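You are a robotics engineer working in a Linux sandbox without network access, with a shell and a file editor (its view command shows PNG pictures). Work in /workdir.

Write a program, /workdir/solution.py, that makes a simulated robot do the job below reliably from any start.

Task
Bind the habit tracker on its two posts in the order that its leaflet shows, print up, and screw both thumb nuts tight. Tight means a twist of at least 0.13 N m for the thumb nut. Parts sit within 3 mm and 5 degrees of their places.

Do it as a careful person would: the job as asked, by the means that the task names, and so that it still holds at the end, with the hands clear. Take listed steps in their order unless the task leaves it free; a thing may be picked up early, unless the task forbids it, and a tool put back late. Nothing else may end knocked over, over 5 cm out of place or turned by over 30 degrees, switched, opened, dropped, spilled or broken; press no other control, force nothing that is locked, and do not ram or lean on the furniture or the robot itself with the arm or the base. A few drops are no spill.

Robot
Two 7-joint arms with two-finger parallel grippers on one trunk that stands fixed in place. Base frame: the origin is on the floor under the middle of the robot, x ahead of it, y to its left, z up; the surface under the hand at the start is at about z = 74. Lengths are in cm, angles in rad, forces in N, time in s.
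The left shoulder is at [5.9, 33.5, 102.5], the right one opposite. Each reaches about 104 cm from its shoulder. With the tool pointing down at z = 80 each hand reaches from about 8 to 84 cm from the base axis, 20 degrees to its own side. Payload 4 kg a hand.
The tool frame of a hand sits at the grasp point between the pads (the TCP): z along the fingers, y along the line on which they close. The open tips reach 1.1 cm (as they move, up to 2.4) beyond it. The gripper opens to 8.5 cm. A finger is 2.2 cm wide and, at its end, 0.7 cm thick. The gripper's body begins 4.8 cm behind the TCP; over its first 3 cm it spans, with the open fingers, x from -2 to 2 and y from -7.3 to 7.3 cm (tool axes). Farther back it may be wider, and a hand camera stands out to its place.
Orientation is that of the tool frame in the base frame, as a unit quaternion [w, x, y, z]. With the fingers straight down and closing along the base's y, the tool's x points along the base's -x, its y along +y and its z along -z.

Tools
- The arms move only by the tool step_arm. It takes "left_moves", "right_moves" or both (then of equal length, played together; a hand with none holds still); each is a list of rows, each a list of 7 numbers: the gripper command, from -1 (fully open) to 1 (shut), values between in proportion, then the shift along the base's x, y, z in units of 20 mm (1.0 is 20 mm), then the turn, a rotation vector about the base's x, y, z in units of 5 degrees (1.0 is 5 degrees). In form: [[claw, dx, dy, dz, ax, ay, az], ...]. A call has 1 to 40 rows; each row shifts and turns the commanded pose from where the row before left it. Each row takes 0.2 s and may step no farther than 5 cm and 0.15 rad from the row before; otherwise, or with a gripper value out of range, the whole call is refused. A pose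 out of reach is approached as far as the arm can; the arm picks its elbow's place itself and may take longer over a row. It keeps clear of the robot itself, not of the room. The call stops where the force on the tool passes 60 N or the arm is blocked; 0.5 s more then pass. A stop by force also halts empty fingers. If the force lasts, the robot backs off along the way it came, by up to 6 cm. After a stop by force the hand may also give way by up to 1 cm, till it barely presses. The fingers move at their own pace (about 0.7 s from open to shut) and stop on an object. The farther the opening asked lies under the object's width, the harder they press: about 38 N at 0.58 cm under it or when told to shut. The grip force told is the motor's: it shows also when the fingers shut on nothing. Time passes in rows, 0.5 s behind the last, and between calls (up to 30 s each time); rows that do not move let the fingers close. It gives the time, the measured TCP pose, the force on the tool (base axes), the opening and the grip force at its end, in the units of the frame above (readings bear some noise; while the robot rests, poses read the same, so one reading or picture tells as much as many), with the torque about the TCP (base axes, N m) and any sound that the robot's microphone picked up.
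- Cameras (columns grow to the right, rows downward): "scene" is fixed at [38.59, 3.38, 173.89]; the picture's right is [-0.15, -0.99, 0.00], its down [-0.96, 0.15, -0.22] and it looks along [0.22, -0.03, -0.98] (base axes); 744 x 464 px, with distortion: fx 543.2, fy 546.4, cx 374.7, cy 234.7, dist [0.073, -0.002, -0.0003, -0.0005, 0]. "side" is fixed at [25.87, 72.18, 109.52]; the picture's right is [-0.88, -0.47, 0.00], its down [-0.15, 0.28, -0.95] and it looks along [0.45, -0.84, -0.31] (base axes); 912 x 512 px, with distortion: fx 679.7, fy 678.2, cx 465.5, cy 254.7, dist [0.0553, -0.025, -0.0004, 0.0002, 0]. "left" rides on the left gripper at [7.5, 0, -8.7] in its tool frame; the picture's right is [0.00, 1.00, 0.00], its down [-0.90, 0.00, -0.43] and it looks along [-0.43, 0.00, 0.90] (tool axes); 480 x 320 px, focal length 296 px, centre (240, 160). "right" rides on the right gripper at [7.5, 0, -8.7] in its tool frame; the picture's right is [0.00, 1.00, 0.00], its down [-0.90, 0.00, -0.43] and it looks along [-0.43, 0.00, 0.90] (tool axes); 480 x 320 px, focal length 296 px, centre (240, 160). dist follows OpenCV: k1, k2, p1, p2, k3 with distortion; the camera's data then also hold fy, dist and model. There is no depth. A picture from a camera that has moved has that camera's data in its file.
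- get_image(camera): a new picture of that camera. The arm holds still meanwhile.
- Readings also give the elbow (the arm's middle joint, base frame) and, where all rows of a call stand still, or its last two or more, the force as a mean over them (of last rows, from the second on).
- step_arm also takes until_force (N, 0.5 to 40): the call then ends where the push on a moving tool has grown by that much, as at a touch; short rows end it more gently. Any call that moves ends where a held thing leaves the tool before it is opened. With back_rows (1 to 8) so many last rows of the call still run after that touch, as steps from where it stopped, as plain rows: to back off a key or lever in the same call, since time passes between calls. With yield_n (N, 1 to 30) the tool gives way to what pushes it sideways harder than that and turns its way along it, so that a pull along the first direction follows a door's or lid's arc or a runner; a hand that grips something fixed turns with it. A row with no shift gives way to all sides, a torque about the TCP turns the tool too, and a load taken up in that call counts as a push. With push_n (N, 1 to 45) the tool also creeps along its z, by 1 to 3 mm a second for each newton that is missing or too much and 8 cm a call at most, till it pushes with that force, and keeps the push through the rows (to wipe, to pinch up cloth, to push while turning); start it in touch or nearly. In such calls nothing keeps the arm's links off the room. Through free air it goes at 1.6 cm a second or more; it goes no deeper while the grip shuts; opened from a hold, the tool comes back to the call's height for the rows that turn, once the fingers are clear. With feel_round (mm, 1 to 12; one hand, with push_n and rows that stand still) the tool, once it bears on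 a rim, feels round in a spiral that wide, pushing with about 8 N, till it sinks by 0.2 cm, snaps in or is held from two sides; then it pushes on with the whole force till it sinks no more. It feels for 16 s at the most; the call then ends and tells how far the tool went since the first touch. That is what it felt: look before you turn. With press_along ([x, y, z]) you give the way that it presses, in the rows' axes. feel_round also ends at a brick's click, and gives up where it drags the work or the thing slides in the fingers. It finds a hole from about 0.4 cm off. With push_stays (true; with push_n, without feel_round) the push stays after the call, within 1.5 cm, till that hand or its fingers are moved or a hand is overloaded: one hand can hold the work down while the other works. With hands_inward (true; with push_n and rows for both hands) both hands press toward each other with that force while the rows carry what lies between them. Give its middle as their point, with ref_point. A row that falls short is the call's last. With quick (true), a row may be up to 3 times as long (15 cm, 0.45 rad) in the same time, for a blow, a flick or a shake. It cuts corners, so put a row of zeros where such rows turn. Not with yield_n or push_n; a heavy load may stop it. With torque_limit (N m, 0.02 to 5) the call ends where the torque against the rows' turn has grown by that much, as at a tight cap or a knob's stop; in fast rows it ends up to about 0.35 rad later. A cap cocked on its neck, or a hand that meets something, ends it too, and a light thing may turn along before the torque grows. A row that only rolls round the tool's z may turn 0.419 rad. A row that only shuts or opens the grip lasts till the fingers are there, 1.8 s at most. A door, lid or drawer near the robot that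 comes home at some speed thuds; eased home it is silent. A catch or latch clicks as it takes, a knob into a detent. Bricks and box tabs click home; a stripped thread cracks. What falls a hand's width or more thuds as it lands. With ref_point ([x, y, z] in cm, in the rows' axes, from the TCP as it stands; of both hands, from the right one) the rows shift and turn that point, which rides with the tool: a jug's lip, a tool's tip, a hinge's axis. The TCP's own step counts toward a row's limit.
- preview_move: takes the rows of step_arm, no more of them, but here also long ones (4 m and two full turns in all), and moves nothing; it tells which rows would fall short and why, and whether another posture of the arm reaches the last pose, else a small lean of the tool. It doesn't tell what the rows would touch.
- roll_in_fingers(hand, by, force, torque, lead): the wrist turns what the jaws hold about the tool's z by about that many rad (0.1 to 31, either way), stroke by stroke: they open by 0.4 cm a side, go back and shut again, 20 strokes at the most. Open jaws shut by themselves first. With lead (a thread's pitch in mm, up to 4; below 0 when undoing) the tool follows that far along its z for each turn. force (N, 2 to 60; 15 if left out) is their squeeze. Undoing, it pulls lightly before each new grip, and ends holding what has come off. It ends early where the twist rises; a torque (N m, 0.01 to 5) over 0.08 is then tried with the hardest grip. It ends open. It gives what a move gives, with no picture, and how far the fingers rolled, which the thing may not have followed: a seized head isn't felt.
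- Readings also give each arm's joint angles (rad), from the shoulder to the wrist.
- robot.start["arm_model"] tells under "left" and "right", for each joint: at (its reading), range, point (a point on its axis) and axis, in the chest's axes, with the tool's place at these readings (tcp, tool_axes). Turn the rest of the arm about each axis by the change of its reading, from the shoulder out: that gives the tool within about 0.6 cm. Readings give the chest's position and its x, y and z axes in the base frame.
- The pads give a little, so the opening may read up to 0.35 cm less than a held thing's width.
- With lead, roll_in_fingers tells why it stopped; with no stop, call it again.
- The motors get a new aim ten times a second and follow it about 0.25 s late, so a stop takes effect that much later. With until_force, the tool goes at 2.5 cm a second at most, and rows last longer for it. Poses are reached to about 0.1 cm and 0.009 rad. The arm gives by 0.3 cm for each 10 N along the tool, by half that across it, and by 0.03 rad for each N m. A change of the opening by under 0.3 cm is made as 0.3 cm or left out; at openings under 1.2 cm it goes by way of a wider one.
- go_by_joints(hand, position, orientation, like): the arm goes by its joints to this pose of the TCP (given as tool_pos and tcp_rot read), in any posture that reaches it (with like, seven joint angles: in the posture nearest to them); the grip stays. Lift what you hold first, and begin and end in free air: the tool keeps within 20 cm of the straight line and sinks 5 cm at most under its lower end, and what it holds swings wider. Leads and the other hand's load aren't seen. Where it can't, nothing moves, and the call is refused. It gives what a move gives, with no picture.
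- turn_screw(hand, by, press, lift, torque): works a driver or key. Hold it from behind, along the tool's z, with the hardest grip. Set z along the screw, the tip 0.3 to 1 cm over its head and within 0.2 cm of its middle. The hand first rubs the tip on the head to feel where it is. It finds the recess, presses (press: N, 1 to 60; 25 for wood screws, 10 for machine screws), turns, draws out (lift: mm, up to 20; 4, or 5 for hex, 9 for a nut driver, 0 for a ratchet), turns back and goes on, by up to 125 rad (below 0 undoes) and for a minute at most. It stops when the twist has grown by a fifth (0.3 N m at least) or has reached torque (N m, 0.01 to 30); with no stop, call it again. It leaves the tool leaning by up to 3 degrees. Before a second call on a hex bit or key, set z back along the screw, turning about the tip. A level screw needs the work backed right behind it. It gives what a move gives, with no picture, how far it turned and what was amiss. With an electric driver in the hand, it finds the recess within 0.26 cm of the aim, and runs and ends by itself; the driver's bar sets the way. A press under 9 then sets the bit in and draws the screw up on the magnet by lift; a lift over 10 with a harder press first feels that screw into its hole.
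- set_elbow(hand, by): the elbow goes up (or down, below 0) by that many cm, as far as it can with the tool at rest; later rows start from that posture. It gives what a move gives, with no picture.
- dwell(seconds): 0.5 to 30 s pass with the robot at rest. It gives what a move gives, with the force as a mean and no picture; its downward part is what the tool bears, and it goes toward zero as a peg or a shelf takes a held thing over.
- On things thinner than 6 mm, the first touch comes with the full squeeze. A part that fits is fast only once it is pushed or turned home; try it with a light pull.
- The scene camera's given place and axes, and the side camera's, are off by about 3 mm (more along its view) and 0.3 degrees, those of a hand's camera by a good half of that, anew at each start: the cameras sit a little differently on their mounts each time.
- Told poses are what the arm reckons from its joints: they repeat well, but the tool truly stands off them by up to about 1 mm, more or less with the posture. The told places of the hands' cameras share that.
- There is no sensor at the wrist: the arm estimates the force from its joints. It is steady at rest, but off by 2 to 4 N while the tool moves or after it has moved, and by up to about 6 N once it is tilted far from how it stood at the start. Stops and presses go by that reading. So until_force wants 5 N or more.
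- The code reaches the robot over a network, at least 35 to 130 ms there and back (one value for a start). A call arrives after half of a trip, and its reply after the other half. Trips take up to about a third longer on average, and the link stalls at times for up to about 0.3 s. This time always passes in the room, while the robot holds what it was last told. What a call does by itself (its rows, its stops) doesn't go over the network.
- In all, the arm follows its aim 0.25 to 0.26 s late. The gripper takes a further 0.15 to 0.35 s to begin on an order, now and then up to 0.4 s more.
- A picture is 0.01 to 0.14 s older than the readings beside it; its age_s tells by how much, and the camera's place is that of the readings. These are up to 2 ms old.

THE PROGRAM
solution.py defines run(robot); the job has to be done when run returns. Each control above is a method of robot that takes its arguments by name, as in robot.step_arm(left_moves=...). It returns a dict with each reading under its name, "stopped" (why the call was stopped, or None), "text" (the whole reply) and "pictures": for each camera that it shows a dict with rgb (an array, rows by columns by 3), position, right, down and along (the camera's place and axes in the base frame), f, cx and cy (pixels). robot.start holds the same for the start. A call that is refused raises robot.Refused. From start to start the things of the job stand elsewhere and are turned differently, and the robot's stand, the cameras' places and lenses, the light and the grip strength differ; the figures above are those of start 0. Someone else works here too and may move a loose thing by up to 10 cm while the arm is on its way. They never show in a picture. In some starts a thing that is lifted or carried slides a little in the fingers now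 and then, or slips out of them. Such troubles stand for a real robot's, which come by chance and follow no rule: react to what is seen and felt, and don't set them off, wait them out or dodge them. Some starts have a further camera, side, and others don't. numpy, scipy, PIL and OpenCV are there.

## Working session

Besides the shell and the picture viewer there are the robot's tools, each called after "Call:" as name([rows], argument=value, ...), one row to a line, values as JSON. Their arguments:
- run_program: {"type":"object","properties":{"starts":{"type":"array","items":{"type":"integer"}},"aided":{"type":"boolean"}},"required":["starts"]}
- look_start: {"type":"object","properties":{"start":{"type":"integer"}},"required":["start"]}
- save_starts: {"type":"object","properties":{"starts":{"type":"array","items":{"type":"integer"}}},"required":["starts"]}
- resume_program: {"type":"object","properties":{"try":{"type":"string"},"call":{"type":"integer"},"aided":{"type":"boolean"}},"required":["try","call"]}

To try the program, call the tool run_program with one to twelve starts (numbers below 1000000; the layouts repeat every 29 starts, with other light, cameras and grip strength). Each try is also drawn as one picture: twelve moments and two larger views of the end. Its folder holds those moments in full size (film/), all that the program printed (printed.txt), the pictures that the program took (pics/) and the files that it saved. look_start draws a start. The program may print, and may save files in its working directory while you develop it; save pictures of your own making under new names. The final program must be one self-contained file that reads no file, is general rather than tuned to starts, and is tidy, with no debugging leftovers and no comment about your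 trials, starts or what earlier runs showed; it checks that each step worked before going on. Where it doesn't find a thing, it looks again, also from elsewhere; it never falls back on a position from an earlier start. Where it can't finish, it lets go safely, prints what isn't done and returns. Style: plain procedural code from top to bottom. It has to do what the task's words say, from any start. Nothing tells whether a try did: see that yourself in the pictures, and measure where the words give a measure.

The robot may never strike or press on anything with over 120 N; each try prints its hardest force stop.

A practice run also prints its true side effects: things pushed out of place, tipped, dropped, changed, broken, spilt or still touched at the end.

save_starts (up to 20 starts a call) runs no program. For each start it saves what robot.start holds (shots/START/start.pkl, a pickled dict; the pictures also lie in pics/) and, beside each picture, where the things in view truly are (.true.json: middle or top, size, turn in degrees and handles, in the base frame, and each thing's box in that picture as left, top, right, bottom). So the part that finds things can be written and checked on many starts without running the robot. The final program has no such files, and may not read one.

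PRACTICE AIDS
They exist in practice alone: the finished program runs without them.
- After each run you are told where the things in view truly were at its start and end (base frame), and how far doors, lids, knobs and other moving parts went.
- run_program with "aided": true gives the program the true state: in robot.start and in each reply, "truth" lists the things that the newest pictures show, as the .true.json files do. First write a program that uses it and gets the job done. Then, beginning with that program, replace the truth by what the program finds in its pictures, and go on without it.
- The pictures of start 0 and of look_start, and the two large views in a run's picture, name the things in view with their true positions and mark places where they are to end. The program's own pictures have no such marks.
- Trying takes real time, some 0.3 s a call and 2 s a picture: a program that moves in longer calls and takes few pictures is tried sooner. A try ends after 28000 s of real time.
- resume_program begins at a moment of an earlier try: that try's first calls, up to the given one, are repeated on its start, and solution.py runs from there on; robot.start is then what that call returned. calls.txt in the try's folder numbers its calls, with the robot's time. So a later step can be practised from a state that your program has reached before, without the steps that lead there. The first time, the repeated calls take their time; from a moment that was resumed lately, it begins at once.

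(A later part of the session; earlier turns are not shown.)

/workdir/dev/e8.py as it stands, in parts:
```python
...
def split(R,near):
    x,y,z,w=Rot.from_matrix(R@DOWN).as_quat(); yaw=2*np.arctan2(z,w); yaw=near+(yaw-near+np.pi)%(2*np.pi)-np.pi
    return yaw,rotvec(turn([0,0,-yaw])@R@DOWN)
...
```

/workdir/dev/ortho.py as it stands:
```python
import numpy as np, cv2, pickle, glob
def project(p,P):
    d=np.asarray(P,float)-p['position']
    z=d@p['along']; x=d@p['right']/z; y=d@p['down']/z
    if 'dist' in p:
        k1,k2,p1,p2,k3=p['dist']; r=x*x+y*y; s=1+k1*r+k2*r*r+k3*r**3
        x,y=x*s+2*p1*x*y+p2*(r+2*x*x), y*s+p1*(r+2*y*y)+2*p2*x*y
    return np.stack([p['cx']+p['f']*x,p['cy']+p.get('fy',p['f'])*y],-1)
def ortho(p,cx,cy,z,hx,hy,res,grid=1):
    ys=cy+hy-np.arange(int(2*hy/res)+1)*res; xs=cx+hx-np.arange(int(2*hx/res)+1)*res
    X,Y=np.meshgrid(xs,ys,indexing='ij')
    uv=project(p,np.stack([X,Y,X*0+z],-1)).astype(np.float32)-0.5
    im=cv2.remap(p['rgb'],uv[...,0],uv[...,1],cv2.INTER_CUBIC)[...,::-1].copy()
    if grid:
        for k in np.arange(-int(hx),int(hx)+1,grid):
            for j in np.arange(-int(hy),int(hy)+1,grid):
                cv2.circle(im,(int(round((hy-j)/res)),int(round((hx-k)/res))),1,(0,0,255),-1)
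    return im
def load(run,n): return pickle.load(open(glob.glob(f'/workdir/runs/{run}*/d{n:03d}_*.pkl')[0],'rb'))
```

```bash
cd /workdir; cat > dev/ev.py <<'E'
import sys,re,glob,numpy as np
for f in sorted(glob.glob('/workdir/runs/%s*/log.txt'%sys.argv[1])):
    print(f.split('/')[-2]); prev=None
    for l in open(f):
        if l.startswith(('!!','elbow')): print('  ',l.strip()[:170])
        m=re.match(r'T (\d+) (.*) (lift|over|near|in) ([\d.]+) (\[.*\]) ',l)
        if m:
            v=eval(m[5])
            if not v: print('  ',l.strip()); continue
            c,yaw,tilt=v[0]
            exp={'lift':None}.get(m[3],prev)
            if abs(yaw+90)>1 or tilt>1 or abs(c[0])>0.15 or (exp is not None and np.abs(np.array(c)-exp).max()>0.15) or not -1.95<c[2]<-1.05: print('  ',l.strip())
            prev=np.array(c)
E
python3 dev/ev.py 011; head -4 runs/011_start1/log.txt
```

```text
011_start1
   elbow [10.8, -33.29, 144.29]
   elbow [10.7, -33.4, 144.31]
   T 13 blue page block in 51.5 [([-0.0, -0.6, -1.0], -90.0, 0)] 5.81 41.9
   elbow [32.91, -33.29, 134.81]
   elbow [36.29, -32.89, 131.7]
   elbow [38.09, -32.49, 129.69]
   elbow [35.51, -33.09, 132.5]
   elbow [30.6, -32.01, 136.58]
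   T 25 orange page block over 94.2 [([0.1, -0.7, -1.0], -90.0, 0)] 5.81 42.5
   T 33 orange tab card near 118.3 [([-0.1, -0.2, -1.4], -90.0, 0)] 5.81 42.0
   T 34 orange tab card in 120.4 [([0.1, -0.2, -1.3], -90.0, 0)] 5.81 42.0
   T 39 yellow page block over 139.6 [([0.0, -0.7, -1.0], -90.0, 0)] 5.81 42.1
   elbow [27.59, -33.29, 138.6]
   elbow [31.89, -32.71, 135.6]
   elbow [34.41, -32.1, 133.59]
   elbow [30.71, -33.08, 136.6]
   T 53 green page block over 181.2 [([0.1, -0.6, -1.0], -90.0, 0)] 5.81 41.9
   elbow [38.31, -32.52, 129.41]
   elbow [40.9, -32.11, 125.98]
   elbow [42.09, -32.01, 123.99]
   elbow [40.4, -32.21, 126.7]
   elbow [30.47, -32.21, 136.7]
   elbow [10.72, -33.48, 144.31]
011_start12
   elbow [10.1, -32.59, 144.41]
   elbow [10.21, -32.4, 144.33]
   T 11 blue page block over 50.6 [([-0.1, -0.5, -1.2], -90.0, 0)] 5.81 25.3
   elbow [31.91, -32.09, 135.6]
   elbow [10.0, -32.38, 144.39]
011_start2
   elbow [10.38, -32.99, 144.31]
   elbow [10.5, -33.1, 144.29]
   T 13 blue page block in 50.0 [([-0.2, -0.6, -1.4], -90.0, 0)] 5.8 37.3
   elbow [32.69, -32.01, 135.0]
   T 39 yellow page block over 136.7 [([-0.1, -0.7, -1.2], -90.0, 0)] 5.8 38.4
   T 66 starry front cover lift 214.2 [([0.0, 0.2, -1.0], -90.0, 0)] 5.75 37.9
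   T 67 starry front cover over 216.0 [([0.0, 0.3, -1.0], -90.0, 0)] 5.75 37.7
   T 69 starry front cover in 218.2 [([0.0, 0.2, -1.0], -90.0, 0)] 5.75 37.8
   elbow [10.5, -33.0, 144.28]
011_start25
   elbow [9.89, -32.11, 144.39]
   elbow [9.8, -32.09, 144.41]
   T 47 yellow tab card near 163.6 [([-0.1, -0.2, -1.2], -90.0, 0)] 5.8 31.1
   T 67 starry front cover over 225.0 [([-0.0, 0.4, -1.0], -90.0, 0)] 5.8 31.4
   elbow [9.8, -32.09, 144.41]
011_start26
   elbow [10.41, -32.98, 144.31]
   elbow [10.6, -33.12, 144.3]
   elbow [26.01, -34.21, 139.51]
   elbow [30.61, -34.0, 136.61]
   elbow [33.2, -33.59, 134.61]
   elbow [29.3, -34.31, 137.49]
   elbow [22.9, -33.18, 141.0]
   elbow [37.0, -33.9, 130.89]
   elbow [39.9, -33.69, 127.39]
   elbow [41.21, -33.61, 125.61]
   elbow [39.3, -33.78, 128.21]
   elbow [22.69, -32.71, 141.09]
   T 39 yellow page block over 138.2 [([-0.0, -0.5, -1.0], -90.0, 0)] 5.8 28.3
   elbow [20.18, -33.8, 142.09]
   elbow [26.11, -33.27, 139.4]
   elbow [29.79, -32.51, 137.2]
   elbow [24.19, -33.72, 140.39]
   elbow [22.7, -32.5, 141.09]
   T 53 green page block over 180.5 [([-0.0, -0.5, -1.0], -90.0, 0)] 5.8 27.9
   T 54 green page block near 181.4 [([0.0, -0.5, -1.0], -90.0, 0)] 5.8 28.0
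   elbow [31.5, -33.72, 136.0]
   elbow [35.1, -33.6, 132.91]
   elbow [36.98, -33.11, 130.9]
   elbow [33.99, -33.51, 133.91]
   elbow [22.61, -32.41, 141.1]
   elbow [22.71, -32.89, 141.1]
   !! right [48.4 -7.4 83.4] [48.35 -7.57 83.32] stopped in row 4 (right hand): the held thing left the tool; the commanded pose is now the measured one 244.9
   T 73 spine bar lift 244.9 [([0.0, 0.3, -7.6], -85.0, 0)] 0.72 0.0
   elbow [10.5, -32.68, 144.3]
   elbow [10.5, -32.68, 144.3]
011_start9
   elbow [10.22, -32.79, 144.3]
   elbow [10.29, -32.69, 144.3]
   T 20 blue tab card in 75.6 [([-0.2, -0.5, -1.4], -90.0, 0)] 5.8 42.6
   T 39 yellow page block over 140.2 [([0.0, -0.6, -1.1], -90.0, 0)] 5.8 43.1
   elbow [10.2, -32.82, 144.41]
[13.91, 34.4, 143.8]
[13.41, -34.28, 143.91]
[9.4, 34.59, 144.41] [-0.288, 0.093, -0.227, 2.11, 0.024, 0.939, 1.613]
elbow [10.8, -33.29, 144.29]
```

```bash
cd /workdir/dev
python3 - <<'E'
from ortho import *
from scipy.spatial.transform import Rotation as Rot
ims=[]
for s,h in ((0,'left'),(0,'right'),(1,'left'),(9,'right')):
    d=pickle.load(open(f'../shots/{s}/start.pkl','rb')); p=d['pictures'][h]
    w,x,y,z=d[h+'_tcp_rot']; R=Rot.from_quat([x,y,z,w]).as_matrix(); t=np.array(d[h+'_tool_pos'])
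    print((p['position']-t)@R, (p['along']@R).round(4),(p['down']@R).round(4),(p['right']@R).round(4))
    k=3
    im=cv2.resize(p['rgb'][180:,:,::-1],None,fx=k,fy=k,interpolation=cv2.INTER_CUBIC)
    im=(255*(im/255.)**0.6).astype(np.uint8)
    for sy in (-1,1):
        for yy in (4.265,4.965):
            c=np.array([[1.1,sy*yy,-2.6],[1.1,sy*yy,1.1],[-1.1,sy*yy,1.1],[-1.1,sy*yy,-2.6]])
            uv=(project(p,t+c@R.T)-[0,180])*k
            cv2.polylines(im,[uv.astype(np.int32)],True,(0,0,255),1)
    ims.append(im)
cv2.imwrite('m.png',np.vstack(ims[:3]))
E
```

```text
[ 7.49246482  0.08246482 -8.77518493] [-0.4302  0.0022  0.9028] [-0.9028 -0.001  -0.4302] [ 1.0e-04  1.0e+00 -2.3e-03]
[ 7.6  -0.1  -8.74] [-0.4304  0.0013  0.9027] [-0.9027  0.001  -0.4304] [ 1.5e-03  1.0e+00 -7.0e-04]
[ 7.61  0.   -8.76] [-4.304e-01  1.000e-04  9.027e-01] [-9.027e-01  3.000e-04 -4.304e-01] [3.e-04 1.e+00 0.e+00]
[ 7.62256474  0.06       -8.72526256] [-4.306e-01  4.000e-04  9.026e-01] [-9.026e-01  6.000e-04 -4.306e-01] [ 7.e-04  1.e+00 -1.e-04]
```

View /workdir/dev/m.png

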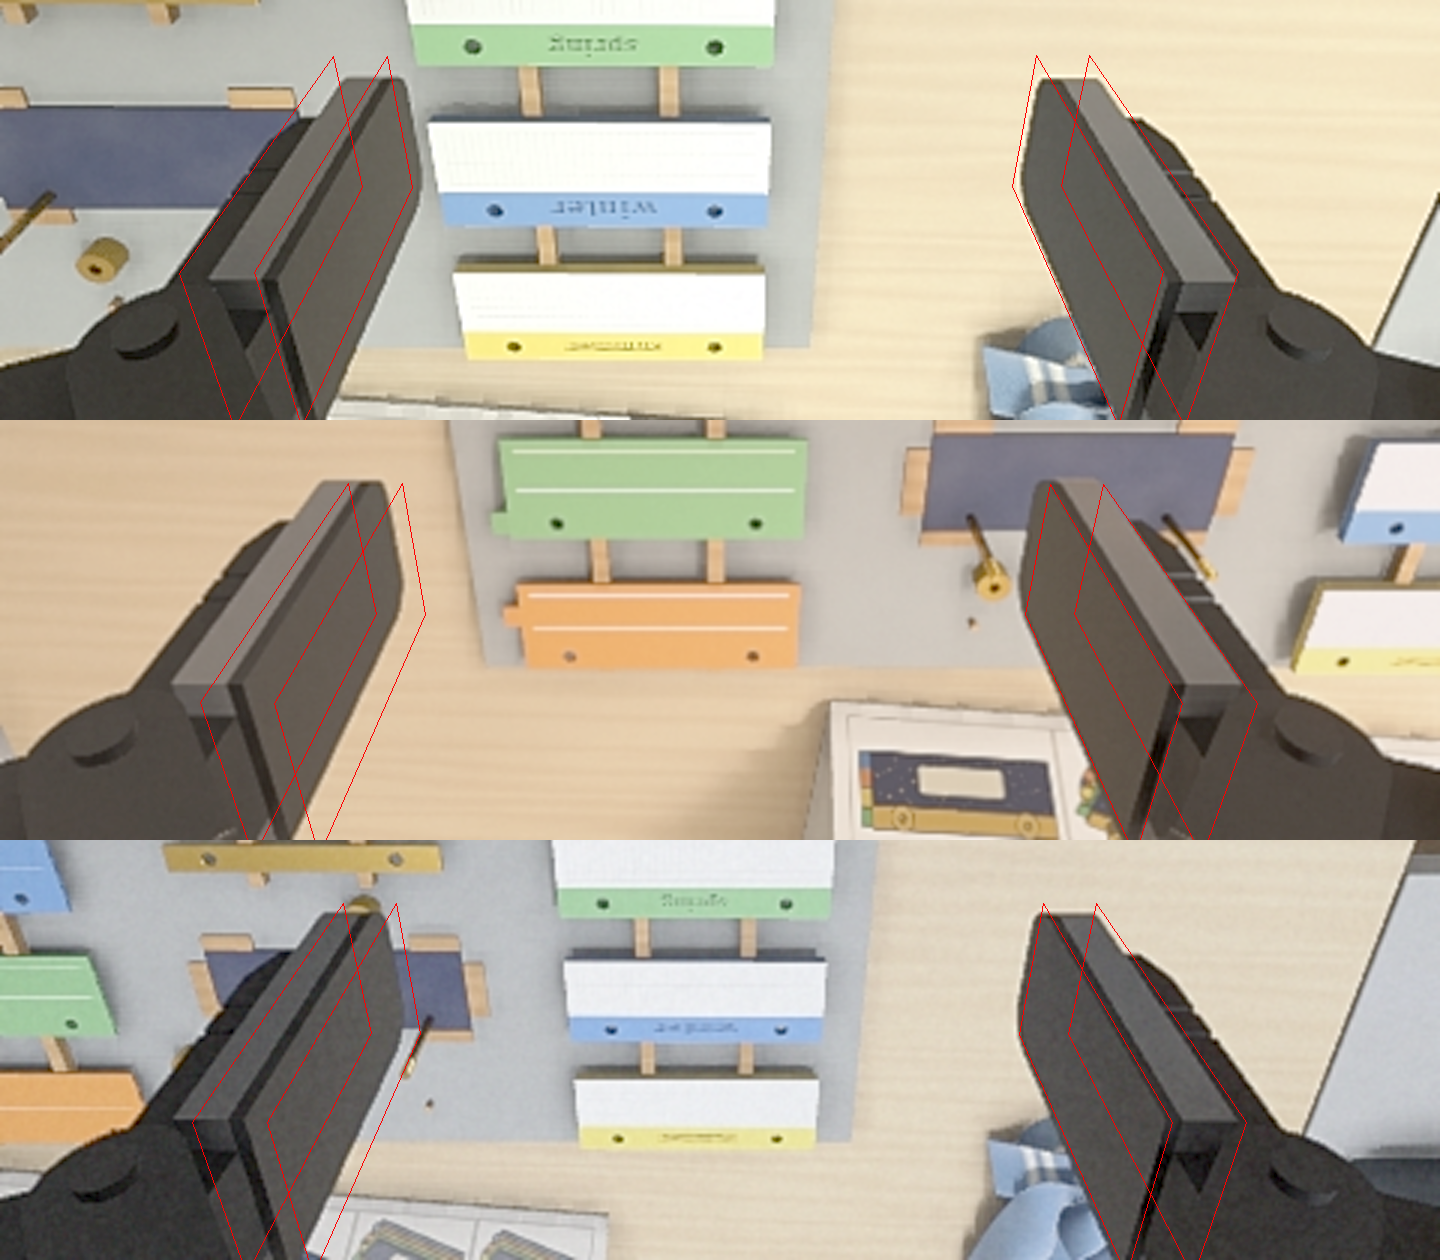

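```bash
cd /workdir; ls; ls dev runs; cat dev/e8.py
```

```text
dev
pics
runs
shots
solution.py
start0
dev:
e1.py
e2.py
e3.py
e4.py
e5.py
e6.py
e7.py
e8.py
ev.py
lib0.py
m.png
m2.png
mont.py
ortho.py
ov.py
ov0.png
ov1.png
ov2.png
ov3.png
ov4.png
show.py

runs:
003_start0
004_start0
005_start0
006_start0
007_start0
007_start4
008_start0
009_start0
010_start0
011_start1
011_start12
011_start2
011_start25
011_start26
011_start9
import sys, pickle, numpy as np
from types import SimpleNamespace
from scipy.spatial.transform import Rotation as Rot
SIDE={'left':1,'right':-1}
DOWN=np.diag([-1.,1,-1])
def turn(v): return Rot.from_rotvec(v).as_matrix()
def rotvec(m): return Rot.from_matrix(m).as_rotvec()
def aim(yaw,lean=0): return turn([0,0,np.radians(yaw)])@DOWN@turn([0,np.radians(lean),0])
def tool(rig,h):
    w,x,y,z=rig.now[h+'_tcp_rot']; return np.array(rig.now[h+'_tool_pos'],float),Rot.from_quat([x,y,z,w]).as_matrix()
def split(R,near):
    x,y,z,w=Rot.from_matrix(R@DOWN).as_quat(); yaw=2*np.arctan2(z,w); yaw=near+(yaw-near+np.pi)%(2*np.pi)-np.pi
    return yaw,rotvec(turn([0,0,-yaw])@R@DOWN)
def move(rig,h,p,R=None,step=3.0,**k):
    p0,R0=rig.goal[h]; p=np.array(p,float); R=R0 if R is None else R
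    y0,t0=split(R0,SIDE[h]*(2.9-rig.now[h+'_joint angles'][6])); y1,t1=split(R,SIDE[h]*2.85)
    n=int(max(1,np.ceil(np.linalg.norm(p-p0)/step),np.ceil((abs(y1-y0)+np.linalg.norm(t1-t0))/0.14)))
    Rs=[turn([0,0,y0+(y1-y0)*i/n])@turn(t0+(t1-t0)*i/n)@DOWN for i in range(n+1)]
    rows=[[rig.claw[h],*((p-p0)/n/2).tolist(),*(np.degrees(rotvec(b@a.T))/5).tolist()] for a,b in zip(Rs,Rs[1:])]
    for i in range(0,n,40):
        rig.now=rig.robot.step_arm(**{h+'_moves':rows[i:i+40]},**k)
        if rig.now['stopped']: break
    q,Q=tool(rig,h)
    ok=not rig.now['stopped'] and np.linalg.norm(q-p)<0.5
    rig.goal[h]=(p,R) if ok else (q,Q)
    if not ok: print('!!',h,p.round(1),q,rig.now['stopped'],rig.now['time_s'])
    if h=='right' and rig.now['right_elbow'][1]<-32: print('elbow',rig.now['right_elbow'])
    return ok
def grip(rig,h,gap):
    rig.claw[h]=float(np.clip(1-2*gap/8.5,-1,1)); rig.now=rig.robot.step_arm(**{h+'_moves':[[rig.claw[h],0,0,0,0,0,0]]})
def pic(rig,c,tag,name=None):
    r=rig.robot.get_image(camera=c); rig.n+=1
    pickle.dump(dict(pic=r['pictures'][c],last={k:v for k,v in rig.now.items() if k not in('pictures','truth')},truth=r.get('truth'),cam=c,name=name),open('d%03d_%s_%s.pkl'%(rig.n,c,tag),'wb'))
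    x=[x for x in r['truth'] if x['name']==name]
    if name and c in SIDE: print('T',rig.n,name,tag,rig.now['time_s'],[(np.round(np.array(y['centre'])-tool(rig,c)[0],1).tolist(),y['yaw'],y['tilt']) for y in x],rig.now[c+'_finger_gap'],rig.now[c+'_grasp_force'])
    return r['truth']
def park(rig,h): move(rig,h,[35,35,95] if h=='left' else [33,-21,95],aim(90*SIDE[h]),4.5)
def run(robot):
    sys.stdout=open('log.txt','w',buffering=1)
    rig=SimpleNamespace(robot=robot,now=robot.start,claw={'left':-1.,'right':-1.},goal={},n=0)
    for h in SIDE:
        rig.now=robot.set_elbow(hand=h,by=8); rig.goal[h]=tool(rig,h)
        print(rig.now[h+'_elbow'])
    for h in SIDE: park(rig,h); print(rig.now[h+'_elbow'],rig.now[h+'_joint angles'])
    T={x['name']:np.array(x['centre']) for x in pic(rig,'scene','clear')}
    B=T['binding project board']; S=B+[4.5,0,0]
    move(rig,'left',[B[0]-8,B[1]+10,108],aim(15,-20))
    move(rig,'left',[B[0]-5,B[1]+4,114],aim(0,-42)); pic(rig,'left','leaf')
    move(rig,'left',[B[0]+2,B[1]+4,103],aim(0,-15)); pic(rig,'left','mid')
    RL=aim(90,15); RR=aim(-90)
    move(rig,'left',[S[0]-8,S[1]+4,96],RL)
    for h,R in (('left',RL),('right',RR)):
        move(rig,h,[S[0],S[1],88],R); pic(rig,h,'back','tracker back cover')
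        move(rig,h,[S[0],S[1],83],R); pic(rig,h,'back','tracker back cover')
        move(rig,h,[S[0],S[1],88],R); park(rig,h)
    def do(h,R,name,c,top,th,stack,width=5.8,dx=0):
        c=np.array(c)+B[:2]-[63.4,-2.4]
        a=R[:,2]; tip=1.98 if width>3 else 2.45
        g=np.array([c[0],c[1],top-th-(0.65 if h=='right' else 0.38)])-a*tip
        move(rig,h,g+[-2,0,9],R); pic(rig,h,'far',name)
        move(rig,h,g+[0,0,4],R); pic(rig,h,'pre',name); grip(rig,h,width+1.4)
        move(rig,h,g,R,1.0,until_force=8)
        grip(rig,h,width-0.8)
        ok=move(rig,h,g+[0,0,6.0],R,1.5); pic(rig,h,'lift',name)
        t=np.array([S[0]+dx,S[1],0])-np.array([c[0],c[1],top-th])+g
        if ok: ok=move(rig,h,t+[0,0,81.6],R); pic(rig,h,'over',name)
        if ok: ok=move(rig,h,t+[0,0,80.3],R); pic(rig,h,'near',name)
        if ok: ok=move(rig,h,t+[0,0,stack+0.8],R,0.5,until_force=8); pic(rig,h,'in',name)
        if ok: grip(rig,h,width+1.0)
        move(rig,h,np.r_[rig.goal[h][0][:2],84],R,1.5); grip(rig,h,8.5); pic(rig,h,'after',name)
        if not ok:
            park(rig,h); pic(rig,'scene','lost',name)
        else: move(rig,h,[S[0]-14,S[1]+(24 if h=='left' else -18),88],R)
        return th if ok else 0
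    z=75.1
    for col,bx,tx in (('blue',67.8,59),('orange',50.2,76.6),('yellow',76.6,50.2),('green',59,67.8)):
        z+=do('left',RL,col+' page block',(bx,18.6),76.2,0.6,z)
        z+=do('right',RR,col+' tab card',(tx,-23.4),75.8,0.2,z)
    z+=do('right',RR,'starry front cover',(50.9,-2.4),75.9,0.3,z)
    z+=do('right',RR,'spine bar',(58.4,-2.4),75.9,0.3,z,1.6,2.0)
    for h in SIDE: park(rig,h)
    pic(rig,'scene','end')
```

```bash
cd /workdir; cat dev/ortho.py dev/show.py dev/mont.py dev/ev.py; cat shots/0/*.true.json | head -c 5000; ls shots/0 shots/0/pics
```

```text
import numpy as np, cv2, pickle, glob
def project(p,P):
    d=np.asarray(P,float)-p['position']
    z=d@p['along']; x=d@p['right']/z; y=d@p['down']/z
    if 'dist' in p:
        k1,k2,p1,p2,k3=p['dist']; r=x*x+y*y; s=1+k1*r+k2*r*r+k3*r**3
        x,y=x*s+2*p1*x*y+p2*(r+2*x*x), y*s+p1*(r+2*y*y)+2*p2*x*y
    return np.stack([p['cx']+p['f']*x,p['cy']+p.get('fy',p['f'])*y],-1)
def ortho(p,cx,cy,z,hx,hy,res,grid=1):
    ys=cy+hy-np.arange(int(2*hy/res)+1)*res; xs=cx+hx-np.arange(int(2*hx/res)+1)*res
    X,Y=np.meshgrid(xs,ys,indexing='ij')
    uv=project(p,np.stack([X,Y,X*0+z],-1)).astype(np.float32)-0.5
    im=cv2.remap(p['rgb'],uv[...,0],uv[...,1],cv2.INTER_CUBIC)[...,::-1].copy()
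    if grid:
        for k in np.arange(-int(hx),int(hx)+1,grid):
            for j in np.arange(-int(hy),int(hy)+1,grid):
                cv2.circle(im,(int(round((hy-j)/res)),int(round((hx-k)/res))),1,(0,0,255),-1)
    return im
def load(run,n): return pickle.load(open(glob.glob(f'/workdir/runs/{run}*/d{n:03d}_*.pkl')[0],'rb'))
import sys,pickle,glob,cv2,numpy as np
from ortho import *
run=sys.argv[1]; cols=int(sys.argv[2]); sc=float(sys.argv[3])
ims=[]
for n in sys.argv[4:]:
    f=glob.glob(f'/workdir/runs/{run}*/d{int(n):03d}_*.pkl')[0]; r=pickle.load(open(f,'rb')); p=r['pic']
    im=p['rgb'][...,::-1].copy()
    if r['cam']=='side':
        u,v=project(p,[67.9,-2.4,79]).astype(int); im=im[v-53:v+53,u-80:u+80]
    im=cv2.resize(im,(int(480*sc),int(320*sc)),interpolation=cv2.INTER_CUBIC)
    cv2.putText(im,f.split('/')[-1][:-4],(5,18),0,0.55,(0,0,255),2); ims.append(im)
while len(ims)%cols: ims.append(ims[0]*0)
cv2.imwrite('/workdir/dev/m.png',np.vstack([np.hstack(ims[i:i+cols]) for i in range(0,len(ims),cols)]))
import sys, cv2, numpy as np
def mont(files,out,cols=2,scale=1.5):
    ims=[]
    for f in files:
        im=cv2.imread(f) if isinstance(f,str) else f
        im=cv2.resize(im,(int(480*scale),int(320*scale)),interpolation=cv2.INTER_CUBIC)
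        if isinstance(f,str): cv2.putText(im,f.split('/')[-1],(5,18),0,0.55,(0,0,255),2)
        ims.append(im)
    while len(ims)%cols: ims.append(ims[0]*0)
    cv2.imwrite(out,np.vstack([np.hstack(ims[i:i+cols]) for i in range(0,len(ims),cols)]))
if __name__=='__main__':
    mont(sys.argv[4:],sys.argv[1],int(sys.argv[2]),float(sys.argv[3]))
import sys,re,glob,numpy as np
for f in sorted(glob.glob('/workdir/runs/%s*/log.txt'%sys.argv[1])):
    print(f.split('/')[-2]); prev=None
    for l in open(f):
        if l.startswith(('!!','elbow')): print('  ',l.strip()[:170])
        m=re.match(r'T (\d+) (.*) (lift|over|near|in) ([\d.]+) (\[.*\]) ',l)
        if m:
            v=eval(m[5])
            if not v: print('  ',l.strip()); continue
            c,yaw,tilt=v[0]
            exp={'lift':None}.get(m[3],prev)
            if abs(yaw+90)>1 or tilt>1 or abs(c[0])>0.15 or (exp is not None and np.abs(np.array(c)-exp).max()>0.15) or not -1.95<c[2]<-1.05: print('  ',l.strip())
            prev=np.array(c)
shots/0:
pics
start.pkl

shots/0/pics:
000_left.json
000_left.png
000_left.true.json
000_right.json
000_right.png
000_right.true.json
000_scene.json
000_scene.png
000_scene.true.json
000_side.json
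000_side.png
000_side.true.jsoncat: 'shots/0/*.true.json': No such file or directory
```

```bash
cd /workdir; python -c "
import json
for t in json.load(open('shots/0/pics/000_scene.true.json')): print(t)
" | cut -c1-400; cat shots/0/pics/000_left.json; ls runs/011_start1 | head -120
```

```text
time_s
things
{"position": [41.35, 23.85, 107.25], "right": [-0.0001, 1.0, 0.0003], "down": [0.9019, -0.0001, 0.432], "along": [0.432, 0.0004, -0.9019], "f": 295.9, "cx": 240.0, "cy": 160.0, "age_s": 0.029}calls.txt
d001_scene_clear.pkl
d002_left_leaf.pkl
d003_left_mid.pkl
d004_left_back.pkl
d005_left_back.pkl
d006_right_back.pkl
d007_right_back.pkl
d008_left_far.pkl
d009_left_pre.pkl
d010_left_lift.pkl
d011_left_over.pkl
d012_left_near.pkl
d013_left_in.pkl
d014_left_after.pkl
d015_right_far.pkl
d016_right_pre.pkl
d017_right_lift.pkl
d018_right_over.pkl
d019_right_near.pkl
d020_right_in.pkl
d021_right_after.pkl
d022_left_far.pkl
d023_left_pre.pkl
d024_left_lift.pkl
d025_left_over.pkl
d026_left_near.pkl
d027_left_in.pkl
d028_left_after.pkl
d029_right_far.pkl
d030_right_pre.pkl
d031_right_lift.pkl
d032_right_over.pkl
d033_right_near.pkl
d034_right_in.pkl
d035_right_after.pkl
d036_left_far.pkl
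d037_left_pre.pkl
d038_left_lift.pkl
d039_left_over.pkl
d040_left_near.pkl
d041_left_in.pkl
d042_left_after.pkl
d043_right_far.pkl
d044_right_pre.pkl
d045_right_lift.pkl
d046_right_over.pkl
d047_right_near.pkl
d048_right_in.pkl
d049_right_after.pkl
d050_left_far.pkl
d051_left_pre.pkl
d052_left_lift.pkl
d053_left_over.pkl
d054_left_near.pkl
d055_left_in.pkl
d056_left_after.pkl
d057_right_far.pkl
d058_right_pre.pkl
d059_right_lift.pkl
d060_right_over.pkl
d061_right_near.pkl
d062_right_in.pkl
d063_right_after.pkl
d064_right_far.pkl
d065_right_pre.pkl
d066_right_lift.pkl
d067_right_over.pkl
d068_right_near.pkl
d069_right_in.pkl
d070_right_after.pkl
d071_right_far.pkl
d072_right_pre.pkl
d073_right_lift.pkl
d074_right_over.pkl
d075_right_near.pkl
d076_right_in.pkl
d077_right_after.pkl
d078_scene_end.pkl
film
film.png
log.txt
pics
printed.txt
solution.py
```

View /workdir/start0/pics/000_scene.png

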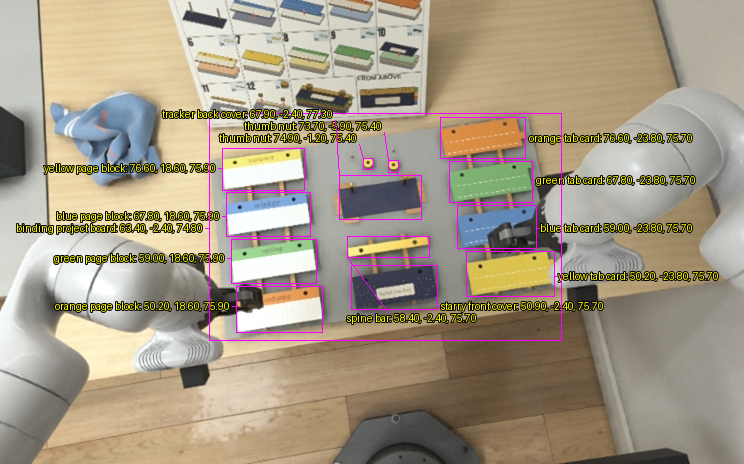

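```bash
cd /workdir/dev; python - <<'E'
import pickle,glob,cv2,numpy as np
ims=[]
for s in (1,2,9,12,25,26):
    f=glob.glob(f'/workdir/runs/011_start{s}/d002_*.pkl')[0]; r=pickle.load(open(f,'rb'))
    ims.append(cv2.resize(r['pic']['rgb'][...,::-1],None,fx=1.5,fy=1.5,interpolation=cv2.INTER_CUBIC))
cv2.imwrite('m.png',np.vstack([np.hstack(ims[i:i+2]) for i in (0,2,4)]))
E
```

```text
(no output)
```

View /workdir/dev/m.png

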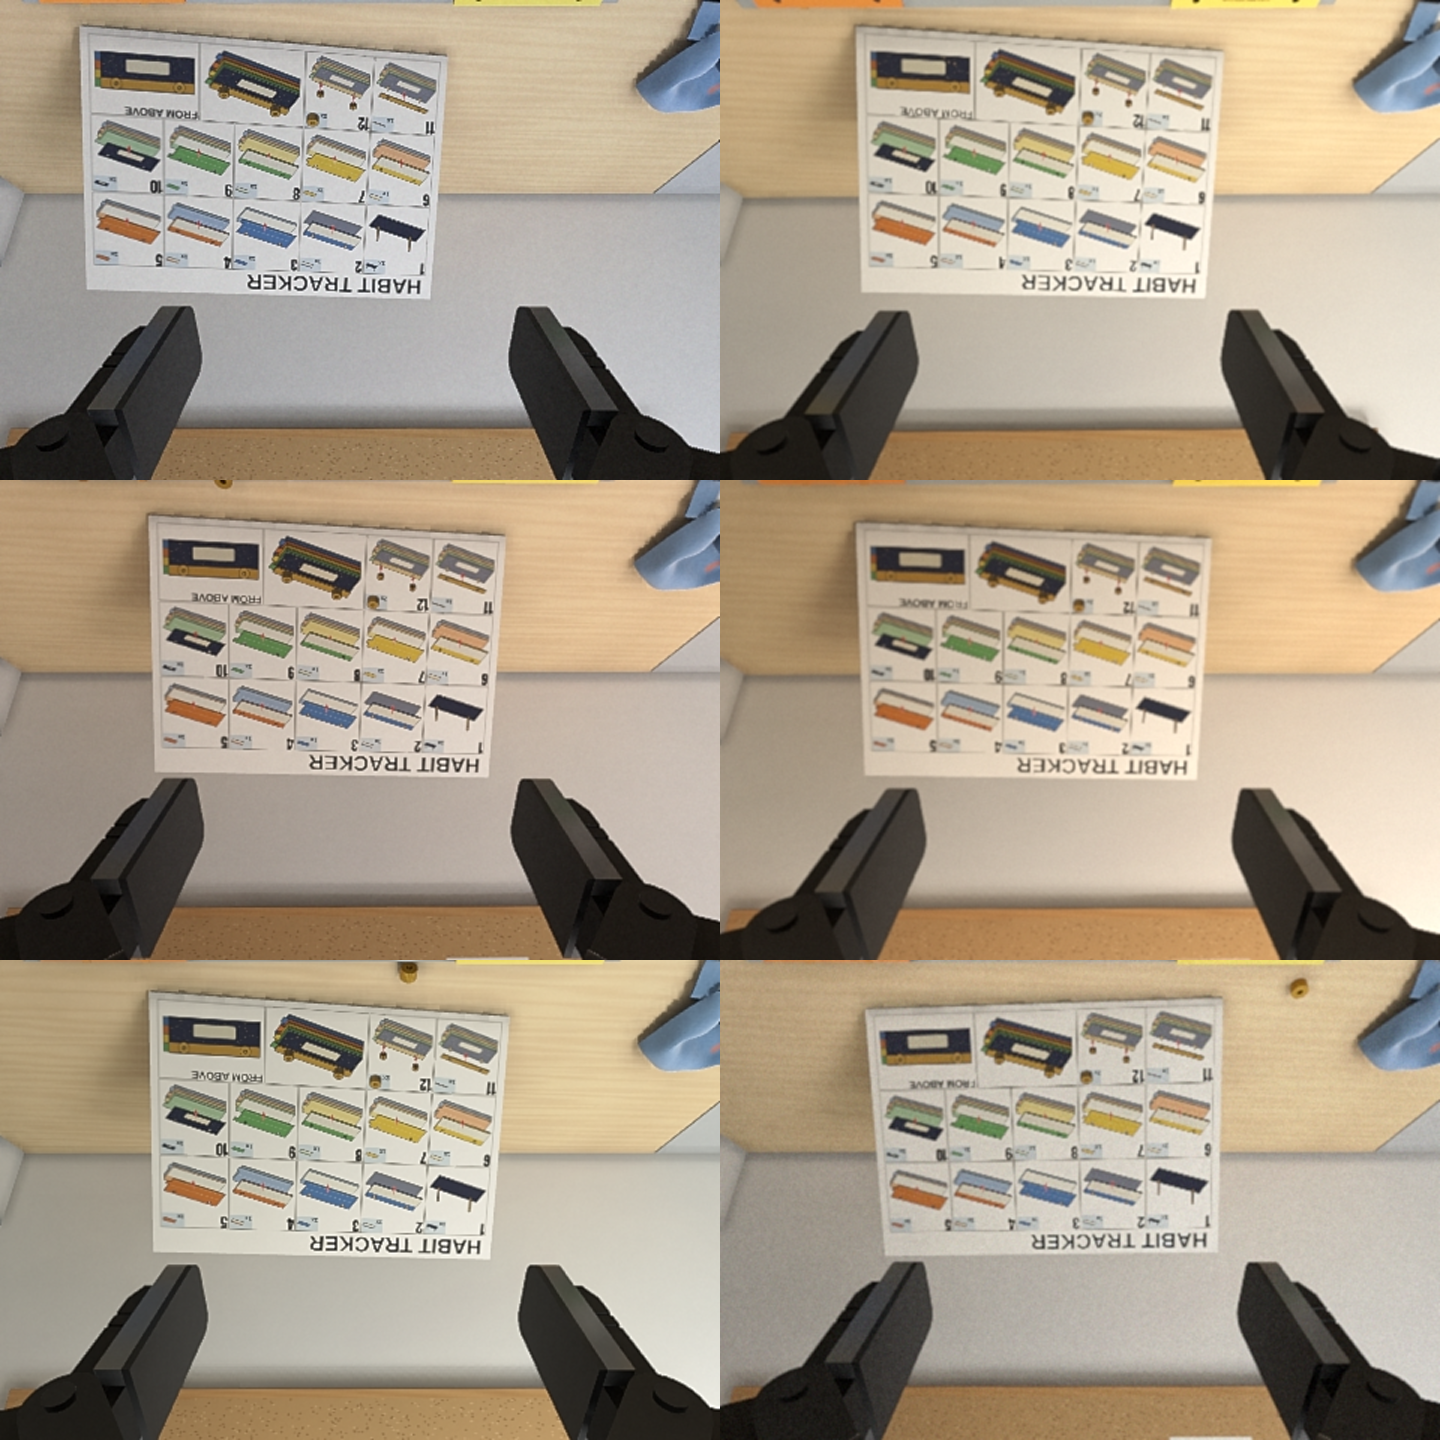

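```bash
cd /workdir/dev; python show.py 011_start1/ 3 1.3 3 4 5 6 7 8 9 10 11 12 13 14; cp m.png m2.png; python show.py 011_start26 3 1.3 15 16 17 18 19 20 64 65 67 71 72 74
```

```text
Traceback (most recent call last):
  File "/workdir/dev/show.py", line 6, in <module>
    f=glob.glob(f'/workdir/runs/{run}*/d{int(n):03d}_*.pkl')[0]; r=pickle.load(open(f,'rb')); p=r['pic']
      ~~~~~~~~~~~~~~~~~~~~~~~~~~~~~~~~~~~~~~~~~~~~~~~~~~~~~~^^^
IndexError: list index out of range
```

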